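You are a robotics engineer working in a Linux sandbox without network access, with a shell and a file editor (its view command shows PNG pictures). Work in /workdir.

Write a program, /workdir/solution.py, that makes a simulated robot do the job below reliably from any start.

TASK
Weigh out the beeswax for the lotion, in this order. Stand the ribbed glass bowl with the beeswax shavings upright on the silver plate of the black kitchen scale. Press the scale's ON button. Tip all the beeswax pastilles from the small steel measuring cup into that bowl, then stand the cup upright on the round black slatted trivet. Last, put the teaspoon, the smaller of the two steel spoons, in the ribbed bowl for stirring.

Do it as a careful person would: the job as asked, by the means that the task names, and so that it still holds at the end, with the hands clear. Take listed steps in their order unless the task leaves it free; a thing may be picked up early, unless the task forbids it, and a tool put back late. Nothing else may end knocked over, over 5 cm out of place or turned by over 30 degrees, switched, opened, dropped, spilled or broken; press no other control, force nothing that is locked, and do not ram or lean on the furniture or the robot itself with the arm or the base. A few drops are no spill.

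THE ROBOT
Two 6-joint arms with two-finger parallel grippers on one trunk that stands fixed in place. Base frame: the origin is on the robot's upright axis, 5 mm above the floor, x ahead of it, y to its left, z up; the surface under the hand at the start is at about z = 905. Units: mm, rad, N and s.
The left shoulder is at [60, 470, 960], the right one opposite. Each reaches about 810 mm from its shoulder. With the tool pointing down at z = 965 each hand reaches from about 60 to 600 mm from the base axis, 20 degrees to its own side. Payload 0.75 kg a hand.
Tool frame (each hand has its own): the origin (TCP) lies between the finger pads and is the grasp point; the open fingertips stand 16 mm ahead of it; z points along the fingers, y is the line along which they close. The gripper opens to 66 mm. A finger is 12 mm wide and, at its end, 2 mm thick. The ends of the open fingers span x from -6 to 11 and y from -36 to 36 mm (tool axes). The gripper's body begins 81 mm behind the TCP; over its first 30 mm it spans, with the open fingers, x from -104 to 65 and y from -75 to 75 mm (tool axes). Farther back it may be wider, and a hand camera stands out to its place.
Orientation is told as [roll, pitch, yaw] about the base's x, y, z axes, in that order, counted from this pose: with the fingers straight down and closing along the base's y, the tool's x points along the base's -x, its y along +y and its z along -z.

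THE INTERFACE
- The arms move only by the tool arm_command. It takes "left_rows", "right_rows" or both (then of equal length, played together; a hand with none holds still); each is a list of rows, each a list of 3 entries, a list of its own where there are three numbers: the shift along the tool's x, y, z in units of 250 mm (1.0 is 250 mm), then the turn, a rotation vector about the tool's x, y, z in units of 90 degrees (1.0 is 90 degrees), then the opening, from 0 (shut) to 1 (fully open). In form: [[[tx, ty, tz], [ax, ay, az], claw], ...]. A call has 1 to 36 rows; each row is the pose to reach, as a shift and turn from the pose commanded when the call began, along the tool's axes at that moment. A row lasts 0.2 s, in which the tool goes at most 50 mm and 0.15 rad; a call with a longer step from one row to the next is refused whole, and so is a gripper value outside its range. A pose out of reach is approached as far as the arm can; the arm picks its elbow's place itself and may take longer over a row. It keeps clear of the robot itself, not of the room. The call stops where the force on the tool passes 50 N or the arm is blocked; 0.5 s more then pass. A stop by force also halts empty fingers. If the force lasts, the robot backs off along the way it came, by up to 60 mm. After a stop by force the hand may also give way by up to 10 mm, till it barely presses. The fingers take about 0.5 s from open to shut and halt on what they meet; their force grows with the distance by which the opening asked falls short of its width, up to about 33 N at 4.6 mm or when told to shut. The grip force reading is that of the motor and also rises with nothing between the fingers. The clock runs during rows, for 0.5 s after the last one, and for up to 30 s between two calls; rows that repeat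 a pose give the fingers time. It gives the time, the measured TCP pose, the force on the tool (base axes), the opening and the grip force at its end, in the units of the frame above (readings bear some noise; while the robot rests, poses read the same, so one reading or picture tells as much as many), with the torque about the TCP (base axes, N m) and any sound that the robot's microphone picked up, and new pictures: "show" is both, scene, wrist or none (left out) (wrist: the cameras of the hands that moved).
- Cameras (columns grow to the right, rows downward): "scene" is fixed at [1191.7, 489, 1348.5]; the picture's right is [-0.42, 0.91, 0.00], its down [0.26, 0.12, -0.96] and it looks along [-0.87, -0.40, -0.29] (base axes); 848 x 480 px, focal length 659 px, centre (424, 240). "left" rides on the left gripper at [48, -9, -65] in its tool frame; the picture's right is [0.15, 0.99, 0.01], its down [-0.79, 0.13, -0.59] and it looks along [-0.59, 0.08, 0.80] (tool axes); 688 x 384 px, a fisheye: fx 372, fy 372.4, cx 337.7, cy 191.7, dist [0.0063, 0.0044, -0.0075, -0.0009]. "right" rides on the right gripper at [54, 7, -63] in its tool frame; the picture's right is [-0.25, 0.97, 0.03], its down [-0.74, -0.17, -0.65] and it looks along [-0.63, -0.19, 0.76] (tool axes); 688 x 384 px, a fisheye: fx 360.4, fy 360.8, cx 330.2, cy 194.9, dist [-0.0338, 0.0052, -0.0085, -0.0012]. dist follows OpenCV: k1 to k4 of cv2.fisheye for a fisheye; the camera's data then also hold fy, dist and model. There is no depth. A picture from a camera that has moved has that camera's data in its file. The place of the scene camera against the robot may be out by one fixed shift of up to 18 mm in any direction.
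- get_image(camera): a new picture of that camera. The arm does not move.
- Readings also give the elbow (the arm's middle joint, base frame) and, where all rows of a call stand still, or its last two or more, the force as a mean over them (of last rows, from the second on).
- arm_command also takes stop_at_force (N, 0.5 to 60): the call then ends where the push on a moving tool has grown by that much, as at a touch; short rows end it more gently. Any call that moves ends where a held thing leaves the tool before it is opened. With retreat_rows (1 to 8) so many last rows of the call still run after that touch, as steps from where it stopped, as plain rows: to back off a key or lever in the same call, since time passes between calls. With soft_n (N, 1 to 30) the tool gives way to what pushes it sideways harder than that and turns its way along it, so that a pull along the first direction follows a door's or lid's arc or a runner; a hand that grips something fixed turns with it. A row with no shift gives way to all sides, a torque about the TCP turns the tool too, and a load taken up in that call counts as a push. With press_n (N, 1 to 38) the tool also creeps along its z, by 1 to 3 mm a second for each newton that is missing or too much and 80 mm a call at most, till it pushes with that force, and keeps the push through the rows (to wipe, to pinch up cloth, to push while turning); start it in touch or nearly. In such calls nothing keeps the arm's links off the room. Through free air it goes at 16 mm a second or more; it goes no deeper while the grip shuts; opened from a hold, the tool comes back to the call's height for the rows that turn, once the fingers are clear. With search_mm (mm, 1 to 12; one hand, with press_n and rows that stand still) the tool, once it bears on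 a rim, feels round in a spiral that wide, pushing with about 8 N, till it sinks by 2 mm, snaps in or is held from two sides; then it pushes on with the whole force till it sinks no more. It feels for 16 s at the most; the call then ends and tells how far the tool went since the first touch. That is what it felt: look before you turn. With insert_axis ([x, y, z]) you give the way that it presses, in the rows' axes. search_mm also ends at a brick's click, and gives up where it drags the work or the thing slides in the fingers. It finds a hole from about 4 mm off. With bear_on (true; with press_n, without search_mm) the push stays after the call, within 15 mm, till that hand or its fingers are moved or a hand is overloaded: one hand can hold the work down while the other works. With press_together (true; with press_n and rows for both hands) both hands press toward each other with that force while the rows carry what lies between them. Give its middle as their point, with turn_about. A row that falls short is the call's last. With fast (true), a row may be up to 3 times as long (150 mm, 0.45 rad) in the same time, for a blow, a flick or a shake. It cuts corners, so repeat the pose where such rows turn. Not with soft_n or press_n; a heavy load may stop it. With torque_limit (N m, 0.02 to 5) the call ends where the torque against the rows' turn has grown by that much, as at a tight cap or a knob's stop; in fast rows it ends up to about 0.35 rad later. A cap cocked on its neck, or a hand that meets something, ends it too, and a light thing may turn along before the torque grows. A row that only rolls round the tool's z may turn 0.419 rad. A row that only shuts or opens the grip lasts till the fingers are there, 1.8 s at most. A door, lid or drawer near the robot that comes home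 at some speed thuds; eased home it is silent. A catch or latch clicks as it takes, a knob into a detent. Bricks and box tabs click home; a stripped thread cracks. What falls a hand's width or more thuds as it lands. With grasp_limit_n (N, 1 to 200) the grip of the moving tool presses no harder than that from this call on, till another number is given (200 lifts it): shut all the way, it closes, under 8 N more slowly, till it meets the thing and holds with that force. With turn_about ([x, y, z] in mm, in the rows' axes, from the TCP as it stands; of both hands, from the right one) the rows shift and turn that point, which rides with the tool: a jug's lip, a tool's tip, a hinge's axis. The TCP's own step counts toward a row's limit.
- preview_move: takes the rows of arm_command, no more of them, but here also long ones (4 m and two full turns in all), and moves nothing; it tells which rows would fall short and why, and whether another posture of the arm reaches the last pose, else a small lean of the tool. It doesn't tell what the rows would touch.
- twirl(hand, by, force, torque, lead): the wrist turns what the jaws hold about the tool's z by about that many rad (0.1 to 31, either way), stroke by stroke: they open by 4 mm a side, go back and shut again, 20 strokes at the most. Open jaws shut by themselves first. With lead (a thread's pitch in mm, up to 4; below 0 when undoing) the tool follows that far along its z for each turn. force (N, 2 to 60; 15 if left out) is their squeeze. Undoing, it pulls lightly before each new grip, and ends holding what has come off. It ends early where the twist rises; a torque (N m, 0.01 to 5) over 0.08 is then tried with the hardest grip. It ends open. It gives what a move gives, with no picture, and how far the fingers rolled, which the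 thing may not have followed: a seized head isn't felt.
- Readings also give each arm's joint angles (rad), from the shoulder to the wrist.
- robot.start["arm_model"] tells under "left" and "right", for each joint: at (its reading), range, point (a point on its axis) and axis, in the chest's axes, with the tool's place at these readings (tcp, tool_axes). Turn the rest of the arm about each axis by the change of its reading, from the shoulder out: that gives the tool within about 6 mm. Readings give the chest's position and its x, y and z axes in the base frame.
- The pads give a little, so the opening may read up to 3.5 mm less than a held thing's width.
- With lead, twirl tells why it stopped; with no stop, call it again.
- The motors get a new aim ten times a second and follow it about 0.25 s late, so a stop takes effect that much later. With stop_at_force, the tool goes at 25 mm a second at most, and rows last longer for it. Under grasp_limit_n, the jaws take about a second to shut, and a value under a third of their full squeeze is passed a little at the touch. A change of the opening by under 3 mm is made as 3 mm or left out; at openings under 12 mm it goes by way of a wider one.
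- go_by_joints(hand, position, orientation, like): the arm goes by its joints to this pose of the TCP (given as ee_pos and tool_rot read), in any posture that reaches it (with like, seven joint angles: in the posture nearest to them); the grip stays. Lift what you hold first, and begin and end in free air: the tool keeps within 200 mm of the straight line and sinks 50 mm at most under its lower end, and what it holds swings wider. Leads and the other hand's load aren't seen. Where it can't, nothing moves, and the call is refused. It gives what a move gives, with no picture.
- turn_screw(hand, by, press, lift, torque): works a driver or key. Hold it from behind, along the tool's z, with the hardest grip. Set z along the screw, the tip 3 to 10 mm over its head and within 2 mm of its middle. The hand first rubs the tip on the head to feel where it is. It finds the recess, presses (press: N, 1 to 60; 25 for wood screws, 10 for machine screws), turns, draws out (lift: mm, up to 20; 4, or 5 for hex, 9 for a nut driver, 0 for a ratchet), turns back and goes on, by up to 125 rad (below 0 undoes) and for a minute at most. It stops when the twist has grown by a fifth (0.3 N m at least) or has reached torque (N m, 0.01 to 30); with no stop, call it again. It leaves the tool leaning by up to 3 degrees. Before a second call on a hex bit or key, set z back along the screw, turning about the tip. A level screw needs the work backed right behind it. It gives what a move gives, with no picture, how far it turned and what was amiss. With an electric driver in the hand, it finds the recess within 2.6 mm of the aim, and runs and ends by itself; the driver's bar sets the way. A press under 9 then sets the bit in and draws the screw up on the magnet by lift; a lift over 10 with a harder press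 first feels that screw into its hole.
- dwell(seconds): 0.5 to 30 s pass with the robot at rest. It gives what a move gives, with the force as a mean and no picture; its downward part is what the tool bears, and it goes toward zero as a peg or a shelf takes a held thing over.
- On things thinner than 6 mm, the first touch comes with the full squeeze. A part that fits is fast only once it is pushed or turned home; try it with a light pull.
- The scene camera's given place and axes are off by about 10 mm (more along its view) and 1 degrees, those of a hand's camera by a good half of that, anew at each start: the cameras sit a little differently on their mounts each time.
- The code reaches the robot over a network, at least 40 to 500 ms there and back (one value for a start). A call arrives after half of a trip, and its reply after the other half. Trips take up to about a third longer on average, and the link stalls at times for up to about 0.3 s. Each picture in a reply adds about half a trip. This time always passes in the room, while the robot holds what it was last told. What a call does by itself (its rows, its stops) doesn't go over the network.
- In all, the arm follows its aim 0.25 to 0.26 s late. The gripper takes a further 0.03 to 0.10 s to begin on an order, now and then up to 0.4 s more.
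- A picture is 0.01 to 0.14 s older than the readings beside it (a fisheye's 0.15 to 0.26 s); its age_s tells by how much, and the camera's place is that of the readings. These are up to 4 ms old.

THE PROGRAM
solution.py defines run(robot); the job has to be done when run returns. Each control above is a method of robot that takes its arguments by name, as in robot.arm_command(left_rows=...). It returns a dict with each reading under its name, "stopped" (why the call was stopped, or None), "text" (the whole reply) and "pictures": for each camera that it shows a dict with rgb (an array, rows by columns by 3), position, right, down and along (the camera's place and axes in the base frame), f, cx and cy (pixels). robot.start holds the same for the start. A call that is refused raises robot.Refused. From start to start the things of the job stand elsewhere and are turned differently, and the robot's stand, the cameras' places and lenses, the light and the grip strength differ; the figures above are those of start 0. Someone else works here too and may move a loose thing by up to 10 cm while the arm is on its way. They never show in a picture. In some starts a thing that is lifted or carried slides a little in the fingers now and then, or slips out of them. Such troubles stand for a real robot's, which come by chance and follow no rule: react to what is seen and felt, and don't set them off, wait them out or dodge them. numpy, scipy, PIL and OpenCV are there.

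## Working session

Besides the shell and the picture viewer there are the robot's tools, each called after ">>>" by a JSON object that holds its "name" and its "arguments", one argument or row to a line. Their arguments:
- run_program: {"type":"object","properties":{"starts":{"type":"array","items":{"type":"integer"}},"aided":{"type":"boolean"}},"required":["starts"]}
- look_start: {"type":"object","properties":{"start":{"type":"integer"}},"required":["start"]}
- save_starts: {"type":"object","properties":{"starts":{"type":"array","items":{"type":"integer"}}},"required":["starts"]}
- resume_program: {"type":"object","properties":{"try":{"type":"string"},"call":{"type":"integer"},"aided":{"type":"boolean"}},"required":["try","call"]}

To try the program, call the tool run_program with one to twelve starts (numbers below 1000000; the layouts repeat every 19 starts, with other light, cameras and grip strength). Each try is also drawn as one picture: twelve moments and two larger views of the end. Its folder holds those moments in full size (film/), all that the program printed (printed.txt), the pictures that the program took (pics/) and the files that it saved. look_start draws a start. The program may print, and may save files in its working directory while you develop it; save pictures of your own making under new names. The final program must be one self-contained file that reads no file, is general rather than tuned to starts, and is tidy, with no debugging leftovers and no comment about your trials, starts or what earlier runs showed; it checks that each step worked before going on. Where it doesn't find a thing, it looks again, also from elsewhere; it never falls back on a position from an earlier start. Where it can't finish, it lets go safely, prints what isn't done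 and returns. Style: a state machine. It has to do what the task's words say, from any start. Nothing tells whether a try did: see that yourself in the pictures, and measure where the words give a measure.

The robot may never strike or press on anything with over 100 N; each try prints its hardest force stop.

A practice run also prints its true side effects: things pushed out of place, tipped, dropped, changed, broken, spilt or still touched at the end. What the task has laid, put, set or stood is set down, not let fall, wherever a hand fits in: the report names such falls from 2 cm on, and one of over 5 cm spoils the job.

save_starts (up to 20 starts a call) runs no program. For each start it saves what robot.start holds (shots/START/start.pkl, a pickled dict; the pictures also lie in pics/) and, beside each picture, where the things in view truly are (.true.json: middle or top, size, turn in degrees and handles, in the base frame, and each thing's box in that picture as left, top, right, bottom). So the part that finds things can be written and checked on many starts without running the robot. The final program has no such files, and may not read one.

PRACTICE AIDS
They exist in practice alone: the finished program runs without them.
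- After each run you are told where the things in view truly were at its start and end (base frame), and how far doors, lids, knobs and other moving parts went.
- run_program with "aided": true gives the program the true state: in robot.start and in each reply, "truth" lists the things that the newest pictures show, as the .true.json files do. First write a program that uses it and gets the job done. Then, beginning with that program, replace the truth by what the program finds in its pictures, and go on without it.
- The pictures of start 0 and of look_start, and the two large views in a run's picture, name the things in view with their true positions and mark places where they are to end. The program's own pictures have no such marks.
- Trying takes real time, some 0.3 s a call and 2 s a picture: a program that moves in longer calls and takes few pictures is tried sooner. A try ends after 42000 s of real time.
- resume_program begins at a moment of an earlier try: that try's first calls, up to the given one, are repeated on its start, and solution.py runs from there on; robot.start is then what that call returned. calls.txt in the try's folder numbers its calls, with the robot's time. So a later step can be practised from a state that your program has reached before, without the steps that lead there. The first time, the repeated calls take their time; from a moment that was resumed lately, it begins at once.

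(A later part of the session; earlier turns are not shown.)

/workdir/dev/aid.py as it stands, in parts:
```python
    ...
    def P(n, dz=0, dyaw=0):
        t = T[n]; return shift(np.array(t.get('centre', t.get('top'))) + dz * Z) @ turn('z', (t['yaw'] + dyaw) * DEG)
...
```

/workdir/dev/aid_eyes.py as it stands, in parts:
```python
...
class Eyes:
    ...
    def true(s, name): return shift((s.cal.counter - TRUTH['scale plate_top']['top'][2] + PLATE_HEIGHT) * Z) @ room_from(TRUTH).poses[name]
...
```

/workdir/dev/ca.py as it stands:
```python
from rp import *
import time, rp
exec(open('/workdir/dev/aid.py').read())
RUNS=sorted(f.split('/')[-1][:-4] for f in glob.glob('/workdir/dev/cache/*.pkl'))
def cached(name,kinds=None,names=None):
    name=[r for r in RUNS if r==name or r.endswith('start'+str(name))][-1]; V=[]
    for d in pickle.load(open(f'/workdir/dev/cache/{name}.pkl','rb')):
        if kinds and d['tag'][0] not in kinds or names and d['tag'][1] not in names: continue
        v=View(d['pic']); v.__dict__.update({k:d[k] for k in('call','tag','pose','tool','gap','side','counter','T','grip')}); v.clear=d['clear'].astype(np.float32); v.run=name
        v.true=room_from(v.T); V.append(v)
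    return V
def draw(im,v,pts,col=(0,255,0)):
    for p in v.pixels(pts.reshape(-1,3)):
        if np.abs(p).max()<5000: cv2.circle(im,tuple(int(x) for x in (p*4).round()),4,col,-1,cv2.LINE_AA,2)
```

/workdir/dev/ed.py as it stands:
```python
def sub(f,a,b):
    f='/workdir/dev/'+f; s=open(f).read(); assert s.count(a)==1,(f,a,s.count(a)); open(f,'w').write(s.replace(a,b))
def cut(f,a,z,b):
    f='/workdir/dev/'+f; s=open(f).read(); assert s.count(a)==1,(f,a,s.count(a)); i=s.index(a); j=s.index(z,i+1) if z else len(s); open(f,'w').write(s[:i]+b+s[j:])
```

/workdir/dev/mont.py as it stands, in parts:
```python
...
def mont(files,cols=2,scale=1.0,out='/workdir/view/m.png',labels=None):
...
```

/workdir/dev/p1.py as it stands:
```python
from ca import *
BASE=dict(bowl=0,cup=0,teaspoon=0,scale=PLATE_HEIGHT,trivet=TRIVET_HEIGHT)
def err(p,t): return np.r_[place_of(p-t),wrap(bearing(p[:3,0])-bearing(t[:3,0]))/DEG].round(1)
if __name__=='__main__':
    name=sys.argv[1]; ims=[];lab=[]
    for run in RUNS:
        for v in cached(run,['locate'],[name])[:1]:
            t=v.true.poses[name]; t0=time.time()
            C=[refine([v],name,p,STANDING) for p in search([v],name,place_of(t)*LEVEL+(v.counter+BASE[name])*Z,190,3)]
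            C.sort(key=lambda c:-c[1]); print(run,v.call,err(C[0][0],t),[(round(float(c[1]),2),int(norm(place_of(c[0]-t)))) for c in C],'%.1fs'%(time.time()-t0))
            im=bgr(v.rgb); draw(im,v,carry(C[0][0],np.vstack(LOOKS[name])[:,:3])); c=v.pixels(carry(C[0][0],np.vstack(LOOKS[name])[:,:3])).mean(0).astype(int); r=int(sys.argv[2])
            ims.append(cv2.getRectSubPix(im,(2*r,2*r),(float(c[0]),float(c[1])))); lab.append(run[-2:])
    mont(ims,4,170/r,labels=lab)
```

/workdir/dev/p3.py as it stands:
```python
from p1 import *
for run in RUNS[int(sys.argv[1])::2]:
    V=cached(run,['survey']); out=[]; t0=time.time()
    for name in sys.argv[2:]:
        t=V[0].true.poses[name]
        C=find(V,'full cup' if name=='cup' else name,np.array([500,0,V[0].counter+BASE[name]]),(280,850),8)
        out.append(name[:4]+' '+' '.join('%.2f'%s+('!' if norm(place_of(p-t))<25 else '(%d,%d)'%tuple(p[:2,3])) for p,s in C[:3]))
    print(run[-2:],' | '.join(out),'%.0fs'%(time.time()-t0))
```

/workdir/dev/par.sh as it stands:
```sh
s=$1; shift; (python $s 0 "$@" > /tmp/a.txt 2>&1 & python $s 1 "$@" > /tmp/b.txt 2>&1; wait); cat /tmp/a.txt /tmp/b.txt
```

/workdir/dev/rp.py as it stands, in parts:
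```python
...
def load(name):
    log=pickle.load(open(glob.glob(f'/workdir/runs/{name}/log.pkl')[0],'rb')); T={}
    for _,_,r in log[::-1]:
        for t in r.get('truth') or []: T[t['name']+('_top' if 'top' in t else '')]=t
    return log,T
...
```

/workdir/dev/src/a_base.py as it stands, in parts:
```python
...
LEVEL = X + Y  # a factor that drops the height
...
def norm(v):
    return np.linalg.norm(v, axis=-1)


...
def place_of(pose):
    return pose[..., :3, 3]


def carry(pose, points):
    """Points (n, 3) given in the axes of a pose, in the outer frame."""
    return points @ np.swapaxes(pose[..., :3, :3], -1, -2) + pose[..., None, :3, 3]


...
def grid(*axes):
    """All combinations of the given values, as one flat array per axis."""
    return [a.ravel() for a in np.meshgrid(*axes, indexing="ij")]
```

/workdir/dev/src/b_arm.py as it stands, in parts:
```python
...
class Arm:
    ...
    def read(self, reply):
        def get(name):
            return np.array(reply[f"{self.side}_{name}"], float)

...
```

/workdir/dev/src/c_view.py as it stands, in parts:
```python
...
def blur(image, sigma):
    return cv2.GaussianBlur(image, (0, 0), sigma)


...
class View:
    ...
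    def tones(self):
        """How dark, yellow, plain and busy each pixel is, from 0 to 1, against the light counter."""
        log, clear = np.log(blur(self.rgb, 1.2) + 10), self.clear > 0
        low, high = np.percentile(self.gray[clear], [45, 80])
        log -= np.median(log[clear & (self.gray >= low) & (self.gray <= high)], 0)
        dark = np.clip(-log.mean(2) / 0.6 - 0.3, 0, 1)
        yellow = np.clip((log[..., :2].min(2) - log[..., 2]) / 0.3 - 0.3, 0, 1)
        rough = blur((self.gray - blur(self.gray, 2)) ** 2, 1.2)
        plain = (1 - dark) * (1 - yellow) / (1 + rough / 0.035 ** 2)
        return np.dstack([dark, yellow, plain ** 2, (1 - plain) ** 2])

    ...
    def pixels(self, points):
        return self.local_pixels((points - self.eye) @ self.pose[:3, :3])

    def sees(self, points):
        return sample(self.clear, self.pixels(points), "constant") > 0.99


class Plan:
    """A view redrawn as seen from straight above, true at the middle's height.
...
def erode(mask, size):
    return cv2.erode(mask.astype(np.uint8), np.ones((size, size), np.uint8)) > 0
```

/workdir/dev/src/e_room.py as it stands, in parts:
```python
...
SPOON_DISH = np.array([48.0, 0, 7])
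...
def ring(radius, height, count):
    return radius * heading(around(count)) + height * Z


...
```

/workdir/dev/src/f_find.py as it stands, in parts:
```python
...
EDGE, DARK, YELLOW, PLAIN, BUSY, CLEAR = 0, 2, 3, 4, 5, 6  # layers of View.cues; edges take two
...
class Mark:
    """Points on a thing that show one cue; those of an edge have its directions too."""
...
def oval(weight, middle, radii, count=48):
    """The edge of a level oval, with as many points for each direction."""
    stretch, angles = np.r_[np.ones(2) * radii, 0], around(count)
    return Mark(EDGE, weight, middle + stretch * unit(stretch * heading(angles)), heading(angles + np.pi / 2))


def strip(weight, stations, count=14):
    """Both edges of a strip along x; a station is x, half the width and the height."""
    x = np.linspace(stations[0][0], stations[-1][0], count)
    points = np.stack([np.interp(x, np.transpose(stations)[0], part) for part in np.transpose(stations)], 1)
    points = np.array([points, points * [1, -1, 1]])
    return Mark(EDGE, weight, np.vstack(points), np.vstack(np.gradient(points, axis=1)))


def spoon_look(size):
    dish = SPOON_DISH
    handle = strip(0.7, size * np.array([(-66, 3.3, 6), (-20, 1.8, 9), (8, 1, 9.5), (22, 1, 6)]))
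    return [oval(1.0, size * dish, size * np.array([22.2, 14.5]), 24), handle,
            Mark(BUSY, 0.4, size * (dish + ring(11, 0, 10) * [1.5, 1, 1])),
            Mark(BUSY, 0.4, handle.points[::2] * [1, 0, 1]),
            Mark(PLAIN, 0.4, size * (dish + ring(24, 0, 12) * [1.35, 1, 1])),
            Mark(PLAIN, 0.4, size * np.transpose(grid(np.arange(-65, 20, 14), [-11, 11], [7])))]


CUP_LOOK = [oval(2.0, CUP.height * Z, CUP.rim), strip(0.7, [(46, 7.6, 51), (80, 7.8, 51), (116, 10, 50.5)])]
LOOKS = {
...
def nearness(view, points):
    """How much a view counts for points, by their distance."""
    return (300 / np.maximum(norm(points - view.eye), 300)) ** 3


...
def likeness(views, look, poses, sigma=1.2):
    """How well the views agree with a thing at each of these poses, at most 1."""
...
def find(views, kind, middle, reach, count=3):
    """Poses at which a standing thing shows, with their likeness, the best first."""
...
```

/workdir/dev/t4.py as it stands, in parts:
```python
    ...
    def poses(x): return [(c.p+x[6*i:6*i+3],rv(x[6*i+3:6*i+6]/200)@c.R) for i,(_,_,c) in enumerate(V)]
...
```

View /workdir/view/m.png

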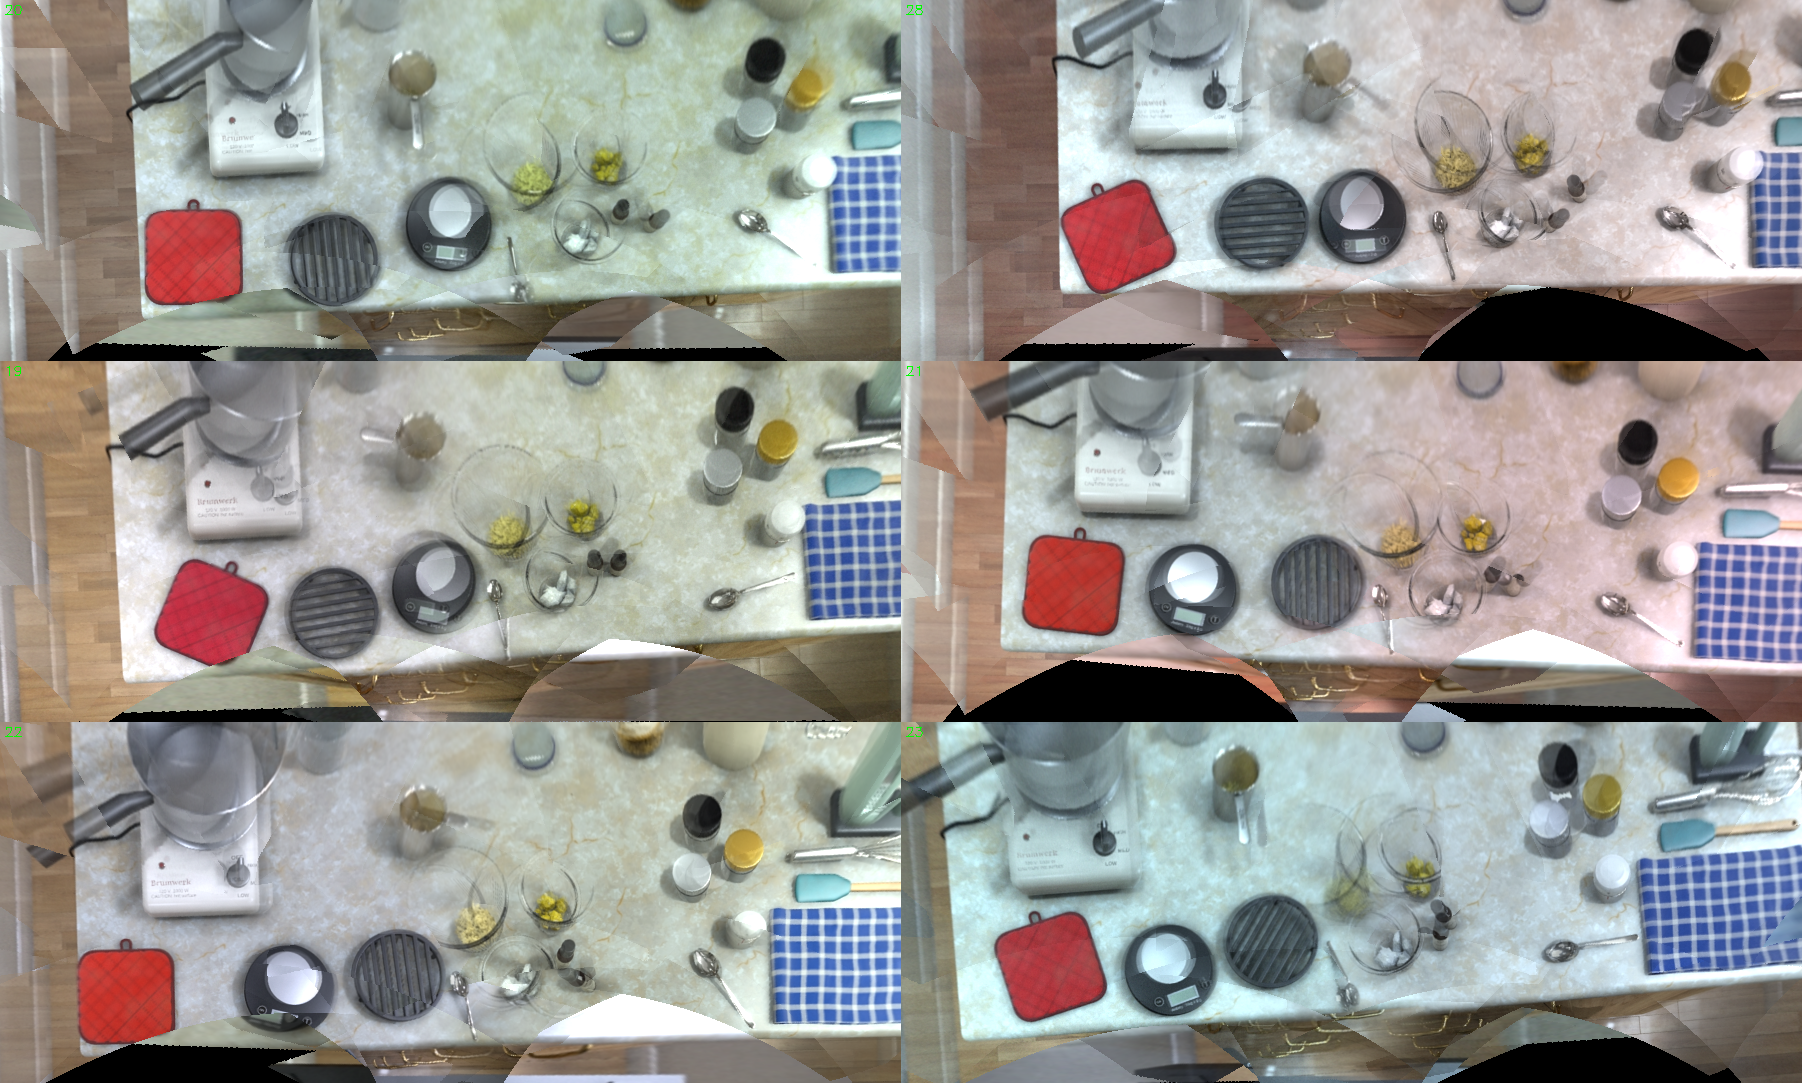

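```bash
cd /workdir/dev && cat > q2.py <<'E'
from p1 import *
ims=[];lab=[]
for run in sys.argv[1:]:
    V=cached(run,['survey']); S=0;S2=0;W=0;W2=0; t0=time.time()
    for v in V:
        p=Plan(v,np.array([520,0,v.counter]),(360,900),2.5)
        tint = 1.5 * p.log[..., 2] - 0.5 * p.log[..., 0]
        d=blur(tint,0.7)-blur(tint,2.5); n=d/np.sqrt(blur(d*d,2)+1e-6)
        w=erode(p.clear,5)*nearness(v,p.points)**.5
        S=S+w*n; S2=S2+(w*n)**2; W=W+w; W2=W2+w*w
    c=blur(S*S-S2,2.5)/(blur(W*W-W2,2.5)+.02)
    im=cv2.applyColorMap(np.clip(c*255,0,255).astype(np.uint8),cv2.COLORMAP_JET)
    ims.append(np.ascontiguousarray(im.transpose(1,0,2)[::-1,::-1])); lab.append(run); print(time.time()-t0)
mont(ims,2,1.0,labels=lab)
E
python q2.py 20 28 19 21 22 23; python - <<'E'
import json,glob,numpy as np
for s in range(19):
    T={}
    for f in glob.glob(f'/workdir/shots/{s}/pics/*.true.json'):
        d=json.load(open(f)); d=d if isinstance(d,list) else d.get('things',d)
        for t in d:
            if 'centre' in t: T[t['name']]=t
    print(s,*['%s %s'%(n[:6],np.round(T[n]['centre'][:2]).astype(int)) for n in ('ribbed glass bowl','scale plate','measuring cup','trivet','teaspoon','spoon','hot plate') if n in T])
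print(sorted(T))
E
```

```text
0.36234402656555176
0.33508872985839844
0.3231170177459717
0.3292512893676758
0.32275986671447754
0.3465397357940674
0 ribbed [ 513 -118] measur [672 136] trivet [379 246] teaspo [367 -95] spoon [ 423 -598]
1 ribbed [ 503 -168] measur [615  91] trivet [359 238] teaspo [ 340 -131] spoon [ 406 -652]
2 ribbed [ 491 -103] measur [687 162] teaspo [352 -67] spoon [ 353 -577]
3 ribbed [456 -53] measur [630  30] teaspo [308 -29] spoon [ 345 -544]
4 ribbed [523  -1] measur [670 235] teaspo [375  21] spoon [ 435 -487]
5 ribbed [ 527 -332] measur [ 699 -247] teaspo [ 383 -311]
6 ribbed [478 -56] measur [641  78] teaspo [333 -32] spoon [ 395 -542]
7 ribbed [ 484 -104] measur [661  98] trivet [391 320] teaspo [343 -65] spoon [ 384 -601]
8 ribbed [ 558 -273] measur [ 684 -114] teaspo [ 405 -265] spoon [ 478 -760]
9 ribbed [ 535 -215] measur [651  33] teaspo [ 391 -189] spoon [ 407 -693]
10 ribbed [620 224] measur [626 509] trivet [367 616] teaspo [321 194] spoon [ 396 -293]
11 ribbed [497 -34] measur [619 203] trivet [332 353] teaspo [352 -27] spoon [ 408 -524]
12 ribbed [445 -59] measur [576 136] trivet [336 373] teaspo [299 -27] spoon [ 295 -527]
13 ribbed [493 -45] measur [625 305] trivet [349 387] teaspo [346 -19] spoon [ 408 -537]
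14 ribbed [ 512 -173] measur [639  78] teaspo [ 367 -134] spoon [ 351 -640]
15 ribbed [ 552 -376] measur [ 666 -102] teaspo [ 399 -356]
16 ribbed [ 563 -411] measur [ 748 -324] teaspo [ 321 -407]
17 ribbed [ 427 -677] measur [ 561 -487] trivet [ 356 -474] teaspo [ 281 -630]
18 ribbed [ 531 -173] measur [651 131] trivet [419 241] teaspo [ 335 -239] spoon [ 393 -644]
['coconut oil bowl', 'coconut oil lump', 'lavender bottle cap', 'measuring cup', 'pot holder', 'ribbed glass bowl', 'scale power button', 'spoon', 'tea tree bottle cap', 'tea tree oil bottle', 'teaspoon', 'timer dial', 'trivet']
```

View /workdir/view/m.png

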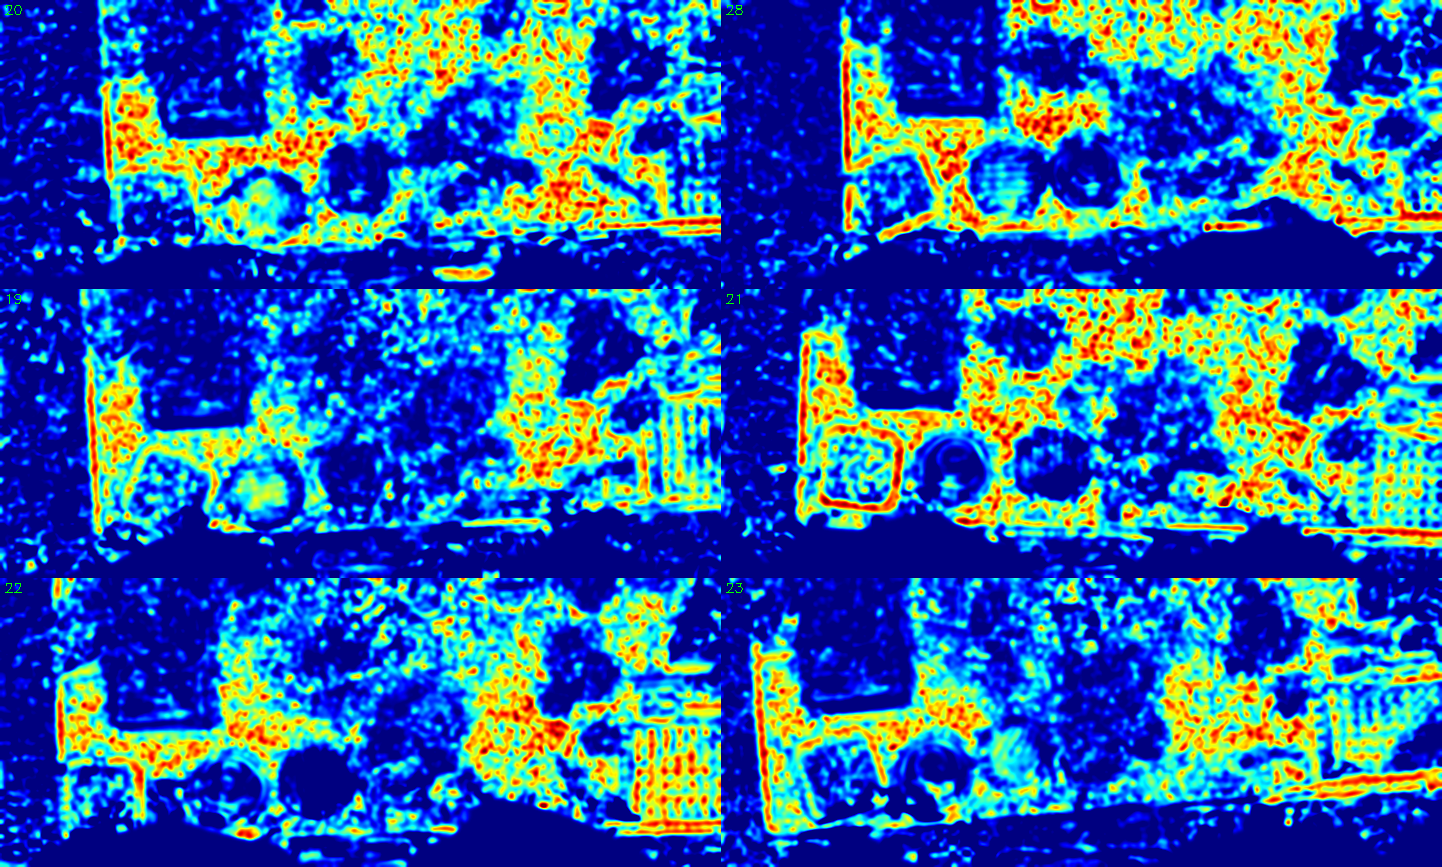

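```bash
cd /workdir/dev && cat > q2.py <<'E'
from p1 import *
from itertools import combinations
ims=[];lab=[]
for run in sys.argv[1:]:
    V=cached(run,['survey']); t0=time.time(); P=[]
    for v in V:
        p=Plan(v,np.array([520,0,v.counter]),(360,900),2.5)
        tint = 1.5 * p.log[..., 2] - 0.5 * p.log[..., 0]
        d=blur(tint,0.7)-blur(tint,2.5); n=d/np.sqrt(blur(d*d,2)+1e-6)
        P.append(n*erode(p.clear,5))
    c=0
    for (a,va),(b,vb) in combinations(zip(P,V),2):
        if norm(va.eye-vb.eye)>80: c=np.maximum(c,blur(a*b,4))
    im=cv2.applyColorMap(np.clip(c*255,0,255).astype(np.uint8),cv2.COLORMAP_JET)
    ims.append(np.ascontiguousarray(im.transpose(1,0,2)[::-1,::-1])); lab.append(run); print(time.time()-t0)
mont(ims,2,1.0,labels=lab)
E
python q2.py 20 28 19 21 22 23
```

```text
0.4036421775817871
0.39519810676574707
0.36333227157592773
0.3750007152557373
0.3494448661804199
0.36867260932922363
```

View /workdir/view/m.png

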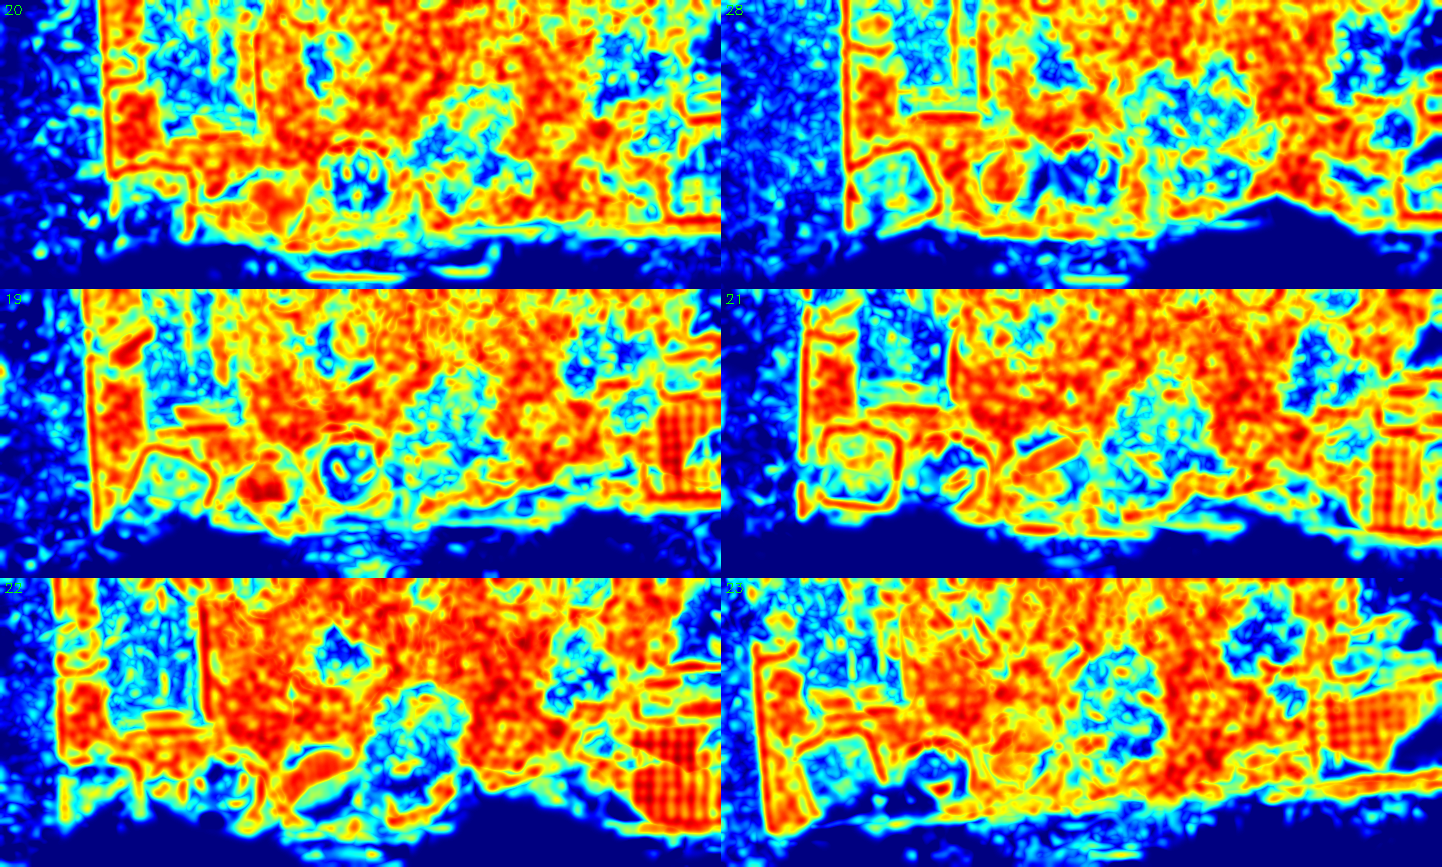

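```bash
cd /workdir/dev && cat > q2.py <<'E'
from p1 import *
from itertools import combinations
ims=[];lab=[]
for run in sys.argv[1:]:
    V=cached(run,['survey']); t0=time.time(); P=[]
    for v in V:
        p=Plan(v,np.array([520,0,v.counter]),(360,900),2.5)
        tint = 1.5 * p.log[..., 2] - 0.5 * p.log[..., 0]
        d=blur(tint,0.7)-blur(tint,4); gy,gx=np.gradient(d); g=gx+1j*gy
        P.append(g/(np.abs(g)+1e-4)*erode(p.clear,5))
    c=0
    for (a,va),(b,vb) in combinations(zip(P,V),2):
        if norm(va.eye-vb.eye)>80:
            q=blur(np.dstack([(a*b.conj()).real,(a*b).real,(a*b).imag]),4)
            c=np.maximum(c,q[...,0]-norm(q[...,1:]))
    im=cv2.applyColorMap(np.clip(c*255*1.3,0,255).astype(np.uint8),cv2.COLORMAP_JET)
    ims.append(np.ascontiguousarray(im.transpose(1,0,2)[::-1,::-1])); lab.append(run); print(time.time()-t0)
mont(ims,2,1.0,labels=lab)
E
python q2.py 20 28 19 21 22 23
```

```text
1.1102821826934814
1.0755400657653809
1.134105920791626
1.0323896408081055
1.0374515056610107
1.0379505157470703
```

View /workdir/view/m.png

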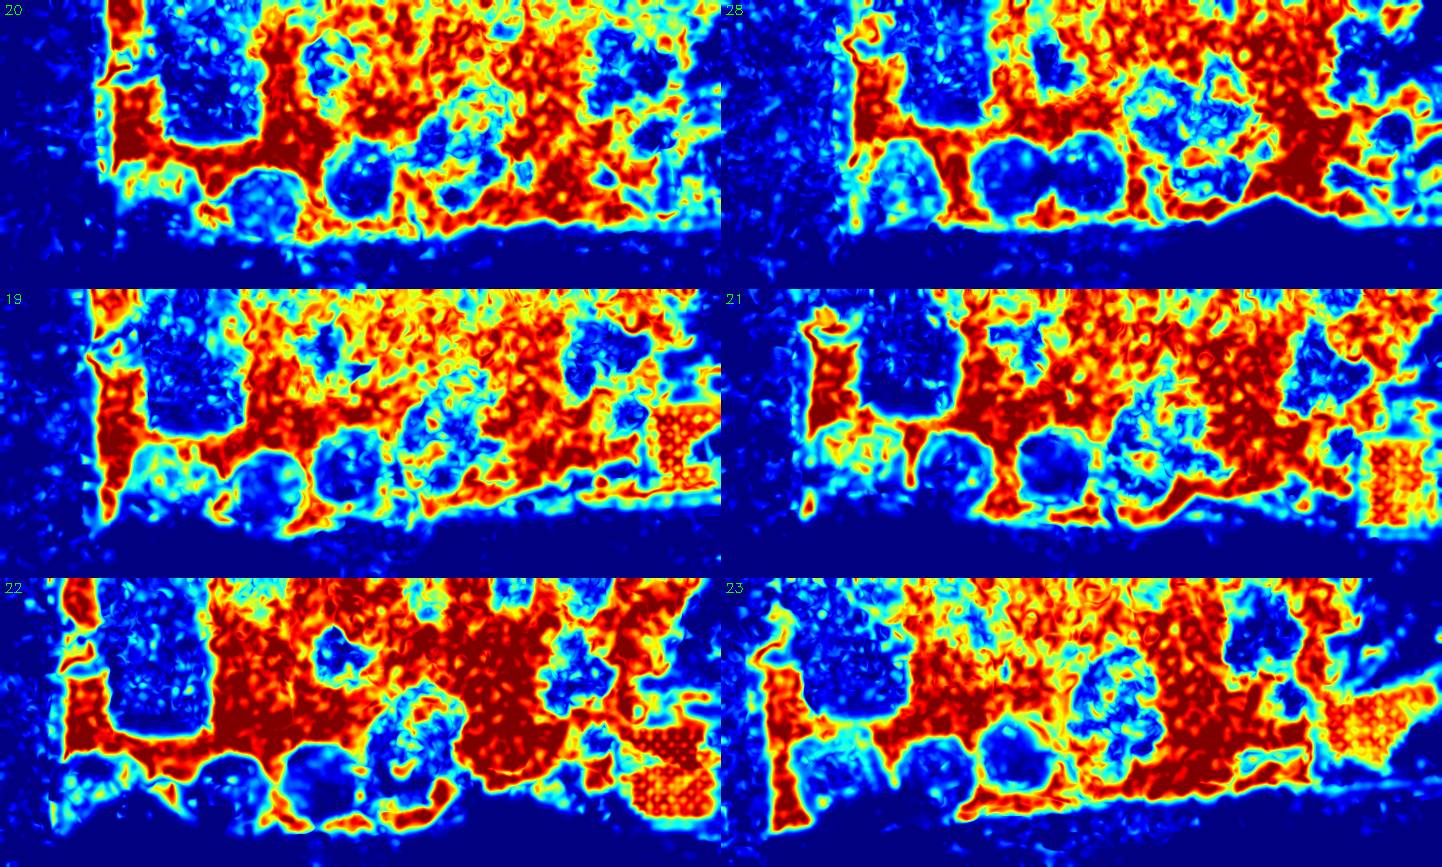

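```bash
cd /workdir/dev && cat > q3.py <<'E'
from p1 import *
ims=[];lab=[]
for run in ('20','27','31','23'):
    for v in cached(run,['locate','confirm','held'],['teaspoon'])[:3]:
        im=bgr(v.rgb); ims.append(im); lab.append(f'{run} {v.call} {v.tag[0]}')
mont(ims,3,0.8,labels=lab)
E
python q3.py
```

```text
(no output)
```

View /workdir/view/m.png

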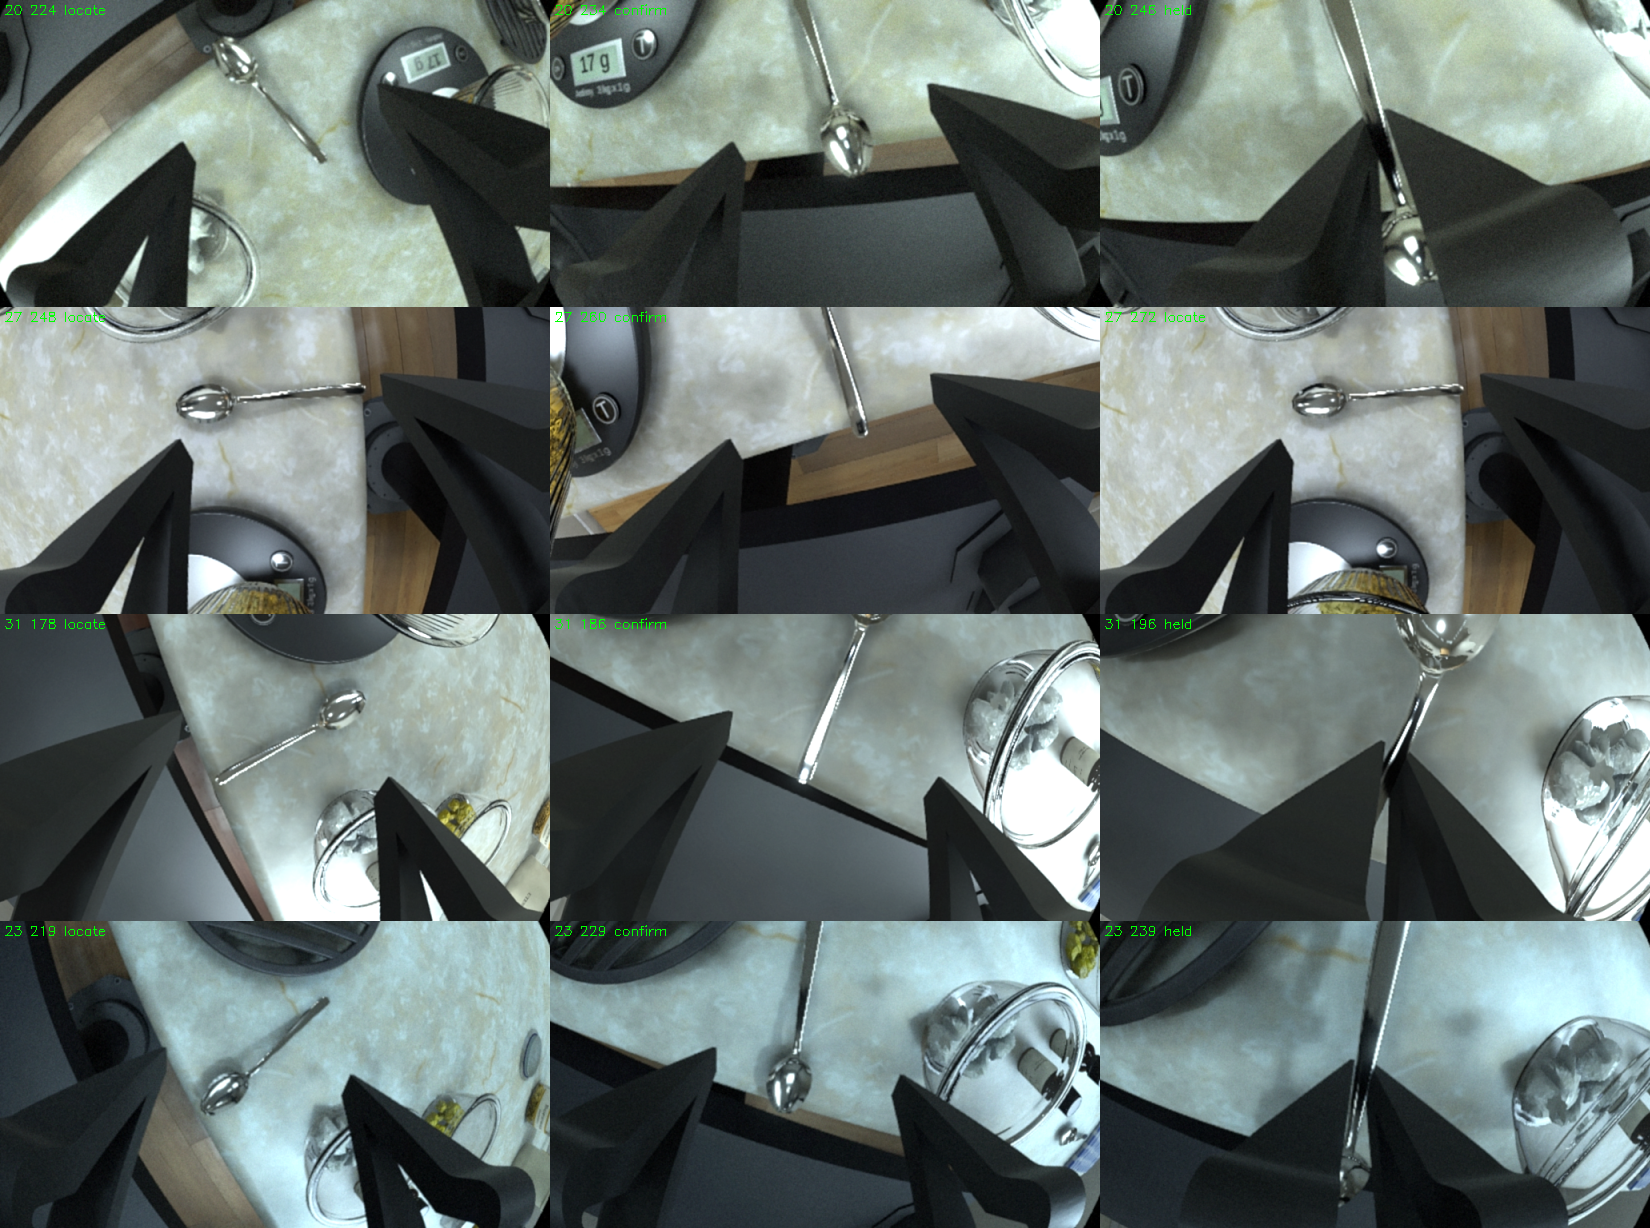

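```bash
cd /workdir/dev && cat > q4.py <<'E'
from p1 import *
ims=[];lab=[]
kind=sys.argv[1]; name=kind.split()[-1]
for run in sys.argv[2:]:
    V=cached(run,['survey']); t=V[0].true.poses[name]; z=V[0].counter+BASE[name]
    C=find(V,kind,np.array([500,0,z]),(280,850),8)
    C=find(V,kind,place_of(t)*LEVEL+z*Z,100,1)+[c for c in C if norm(place_of(c[0]-t))>25][:4]
    for p,s in C:
        v=max(V,key=lambda v:v.sees(carry(p,LOOKS[kind][0].points)).mean()*nearness(v,place_of(p)))
        im=bgr(v.rgb); pts=carry(p,np.vstack([m.points for m in LOOKS[kind][:2]])); c=v.pixels(pts).mean(0)
        im=cv2.resize(cv2.getRectSubPix(im,(170,130),(float(c[0]),float(c[1]))),None,fx=2,fy=2)
        for q in (v.pixels(pts)-c)*2+[170,130]: cv2.circle(im,(int(q[0]),int(q[1])),1,(0,255,0),-1)
        ims.append(im); lab.append('%s %.2f: '%(run,s)+' '.join('%.2f'%likeness(V,[m],p[None])[0] for m in LOOKS[kind]).replace('0.','.'))
    while len(ims)%5: ims.append(ims[-1]*0); lab.append('')
mont(ims,5,1,labels=lab)
E
python q4.py teaspoon 20 23 25 28
```

```text
(no output)
```

View /workdir/view/m.png

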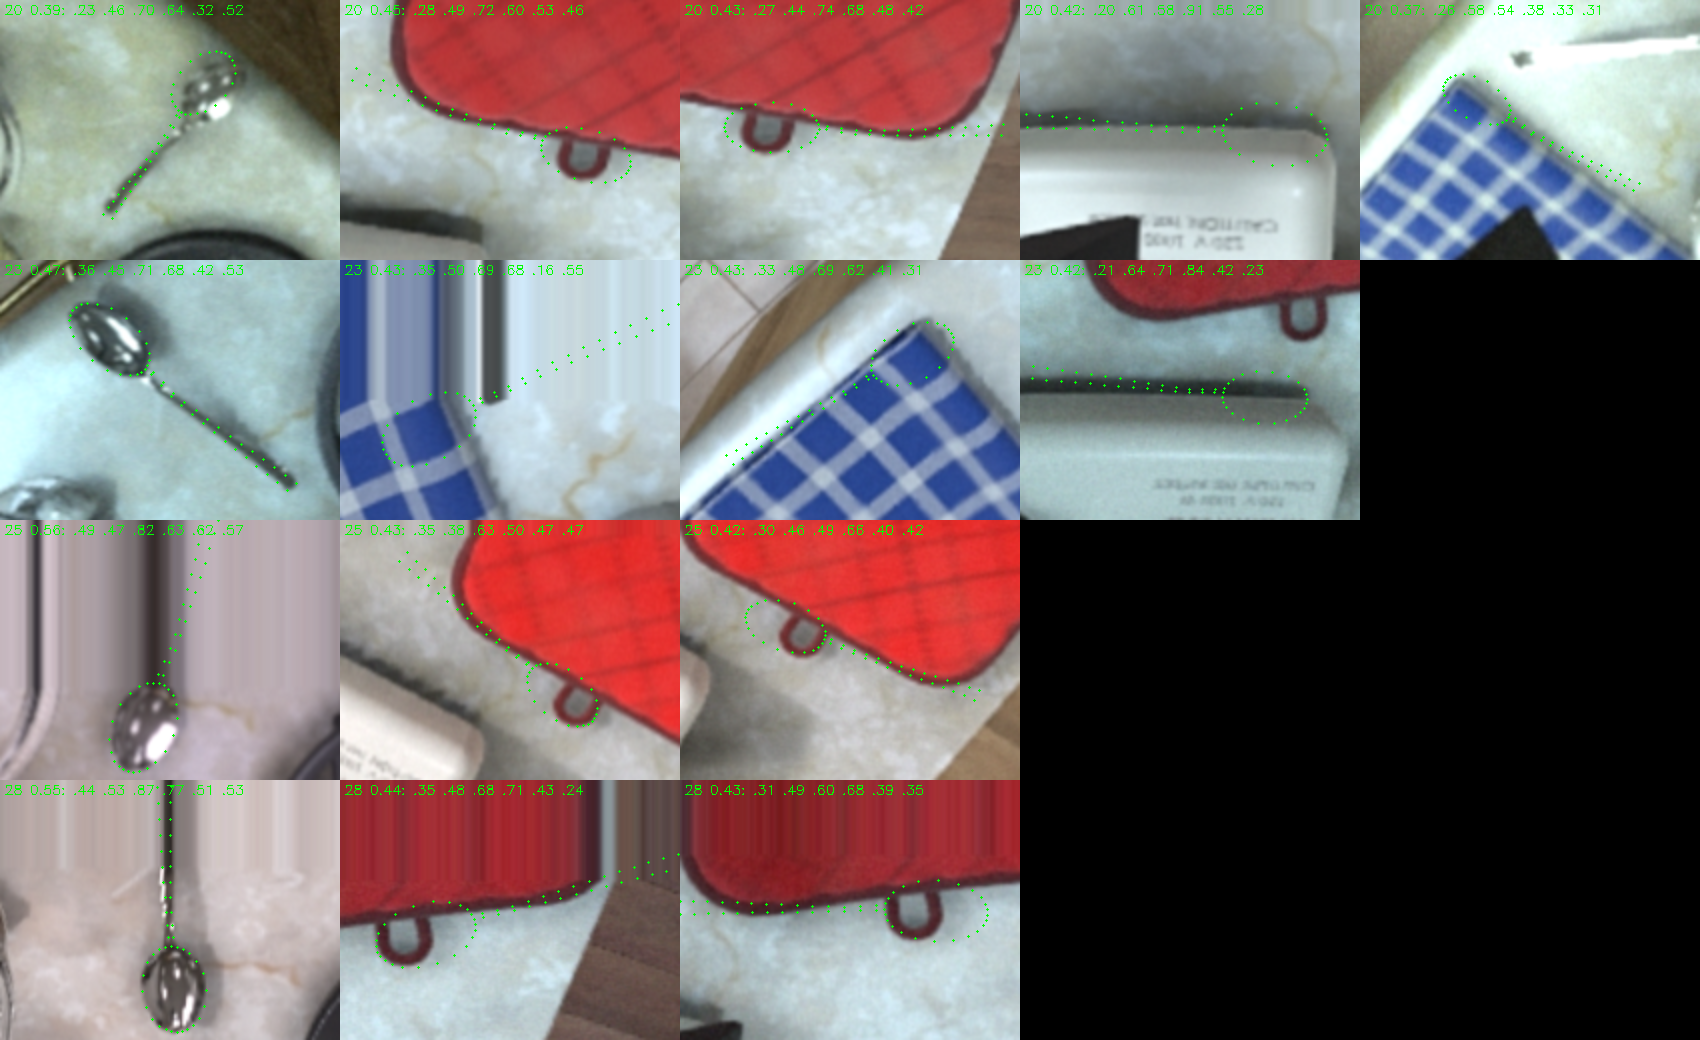

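```bash
cd /workdir/dev && python - <<'E'
from ed import *
sub('src/c_view.py','''        rough = blur((self.gray - blur(self.gray, 2)) ** 2, 1.2)
        plain = (1 - dark) * (1 - yellow) / (1 + rough / 0.035 ** 2)
        return np.dstack([dark, yellow, plain ** 2, (1 - plain) ** 2])''','''        neutral = blur(np.clip(1.6 - np.ptp(log, axis=2) / 0.25, 0, 1), 1.5)
        rough = blur((self.gray - blur(self.gray, 2)) ** 2, 1.2)
        plain = (1 - dark) * neutral / (1 + rough / 0.035 ** 2)
        shiny = neutral * (1 - (1 - 0.5 * dark) / (1 + blur(rough, 1.5) / 0.04 ** 2))
        return np.dstack([dark, yellow, plain ** 2, shiny ** 2])''')
sub('src/c_view.py','plain and busy','plain and shiny')
s=open('src/f_find.py').read().replace('BUSY','SHINY'); open('src/f_find.py','w').write(s)
cut('src/f_find.py','def spoon_look','CUP_LOOK =','''def spoon_look(size):
    handle = strip(0.7, size * np.array([(-66, 3.3, 6), (-20, 1.8, 9), (8, 1, 9.5), (22, 1, 6)]))
    return [oval(1.0, size * SPOON_DISH, size * np.array([22.2, 14.5]), 24), handle,
            Mark(SHINY, 0.8, size * (SPOON_DISH + ring(10, 0, 10) * [1.5, 1, 1])),
            Mark(SHINY, 0.4, handle.points[::2] * [1, 0, 1]),
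            Mark(PLAIN, 0.4, size * (SPOON_DISH + ring(24, 0, 12) * [1.35, 1, 1])),
            *[Mark(PLAIN, 0.3, size * np.transpose(grid(np.arange(-65, 20, 14), [y], [7]))) for y in (-11, 11)]]


''')
E
sh par.sh p3.py teaspoon; python q4.py "full cup" 19 23 25 28
```

```text
20 teas 0.41! 0.40(527,405) 0.36(286,-93) 4s
31 teas 0.53! 0.41(509,511) 0.40(557,-740) 4s
21 teas 0.52! 0.39(444,-33) 0.39(378,-19) 4s
23 teas 0.49! 0.37(290,387) 0.36(354,-34) 4s
25 teas 0.57! 0.38(461,-543) 0.38(495,464) 4s
28 teas 0.57! 0.39(479,-166) 0.38(413,-217) 4s
27 teas 0.58! 0.40(428,-312) 0.38(516,440) 5s
19 teas 0.49! 0.40(386,-51) 0.39(458,-63) 4s
22 teas 0.50! 0.38(322,25) 0.38(392,9) 4s
24 teas 0.57! 0.39(408,-341) 0.38(463,-265) 5s
26 teas 0.51! 0.40(358,-11) 0.39(513,470) 4s
```

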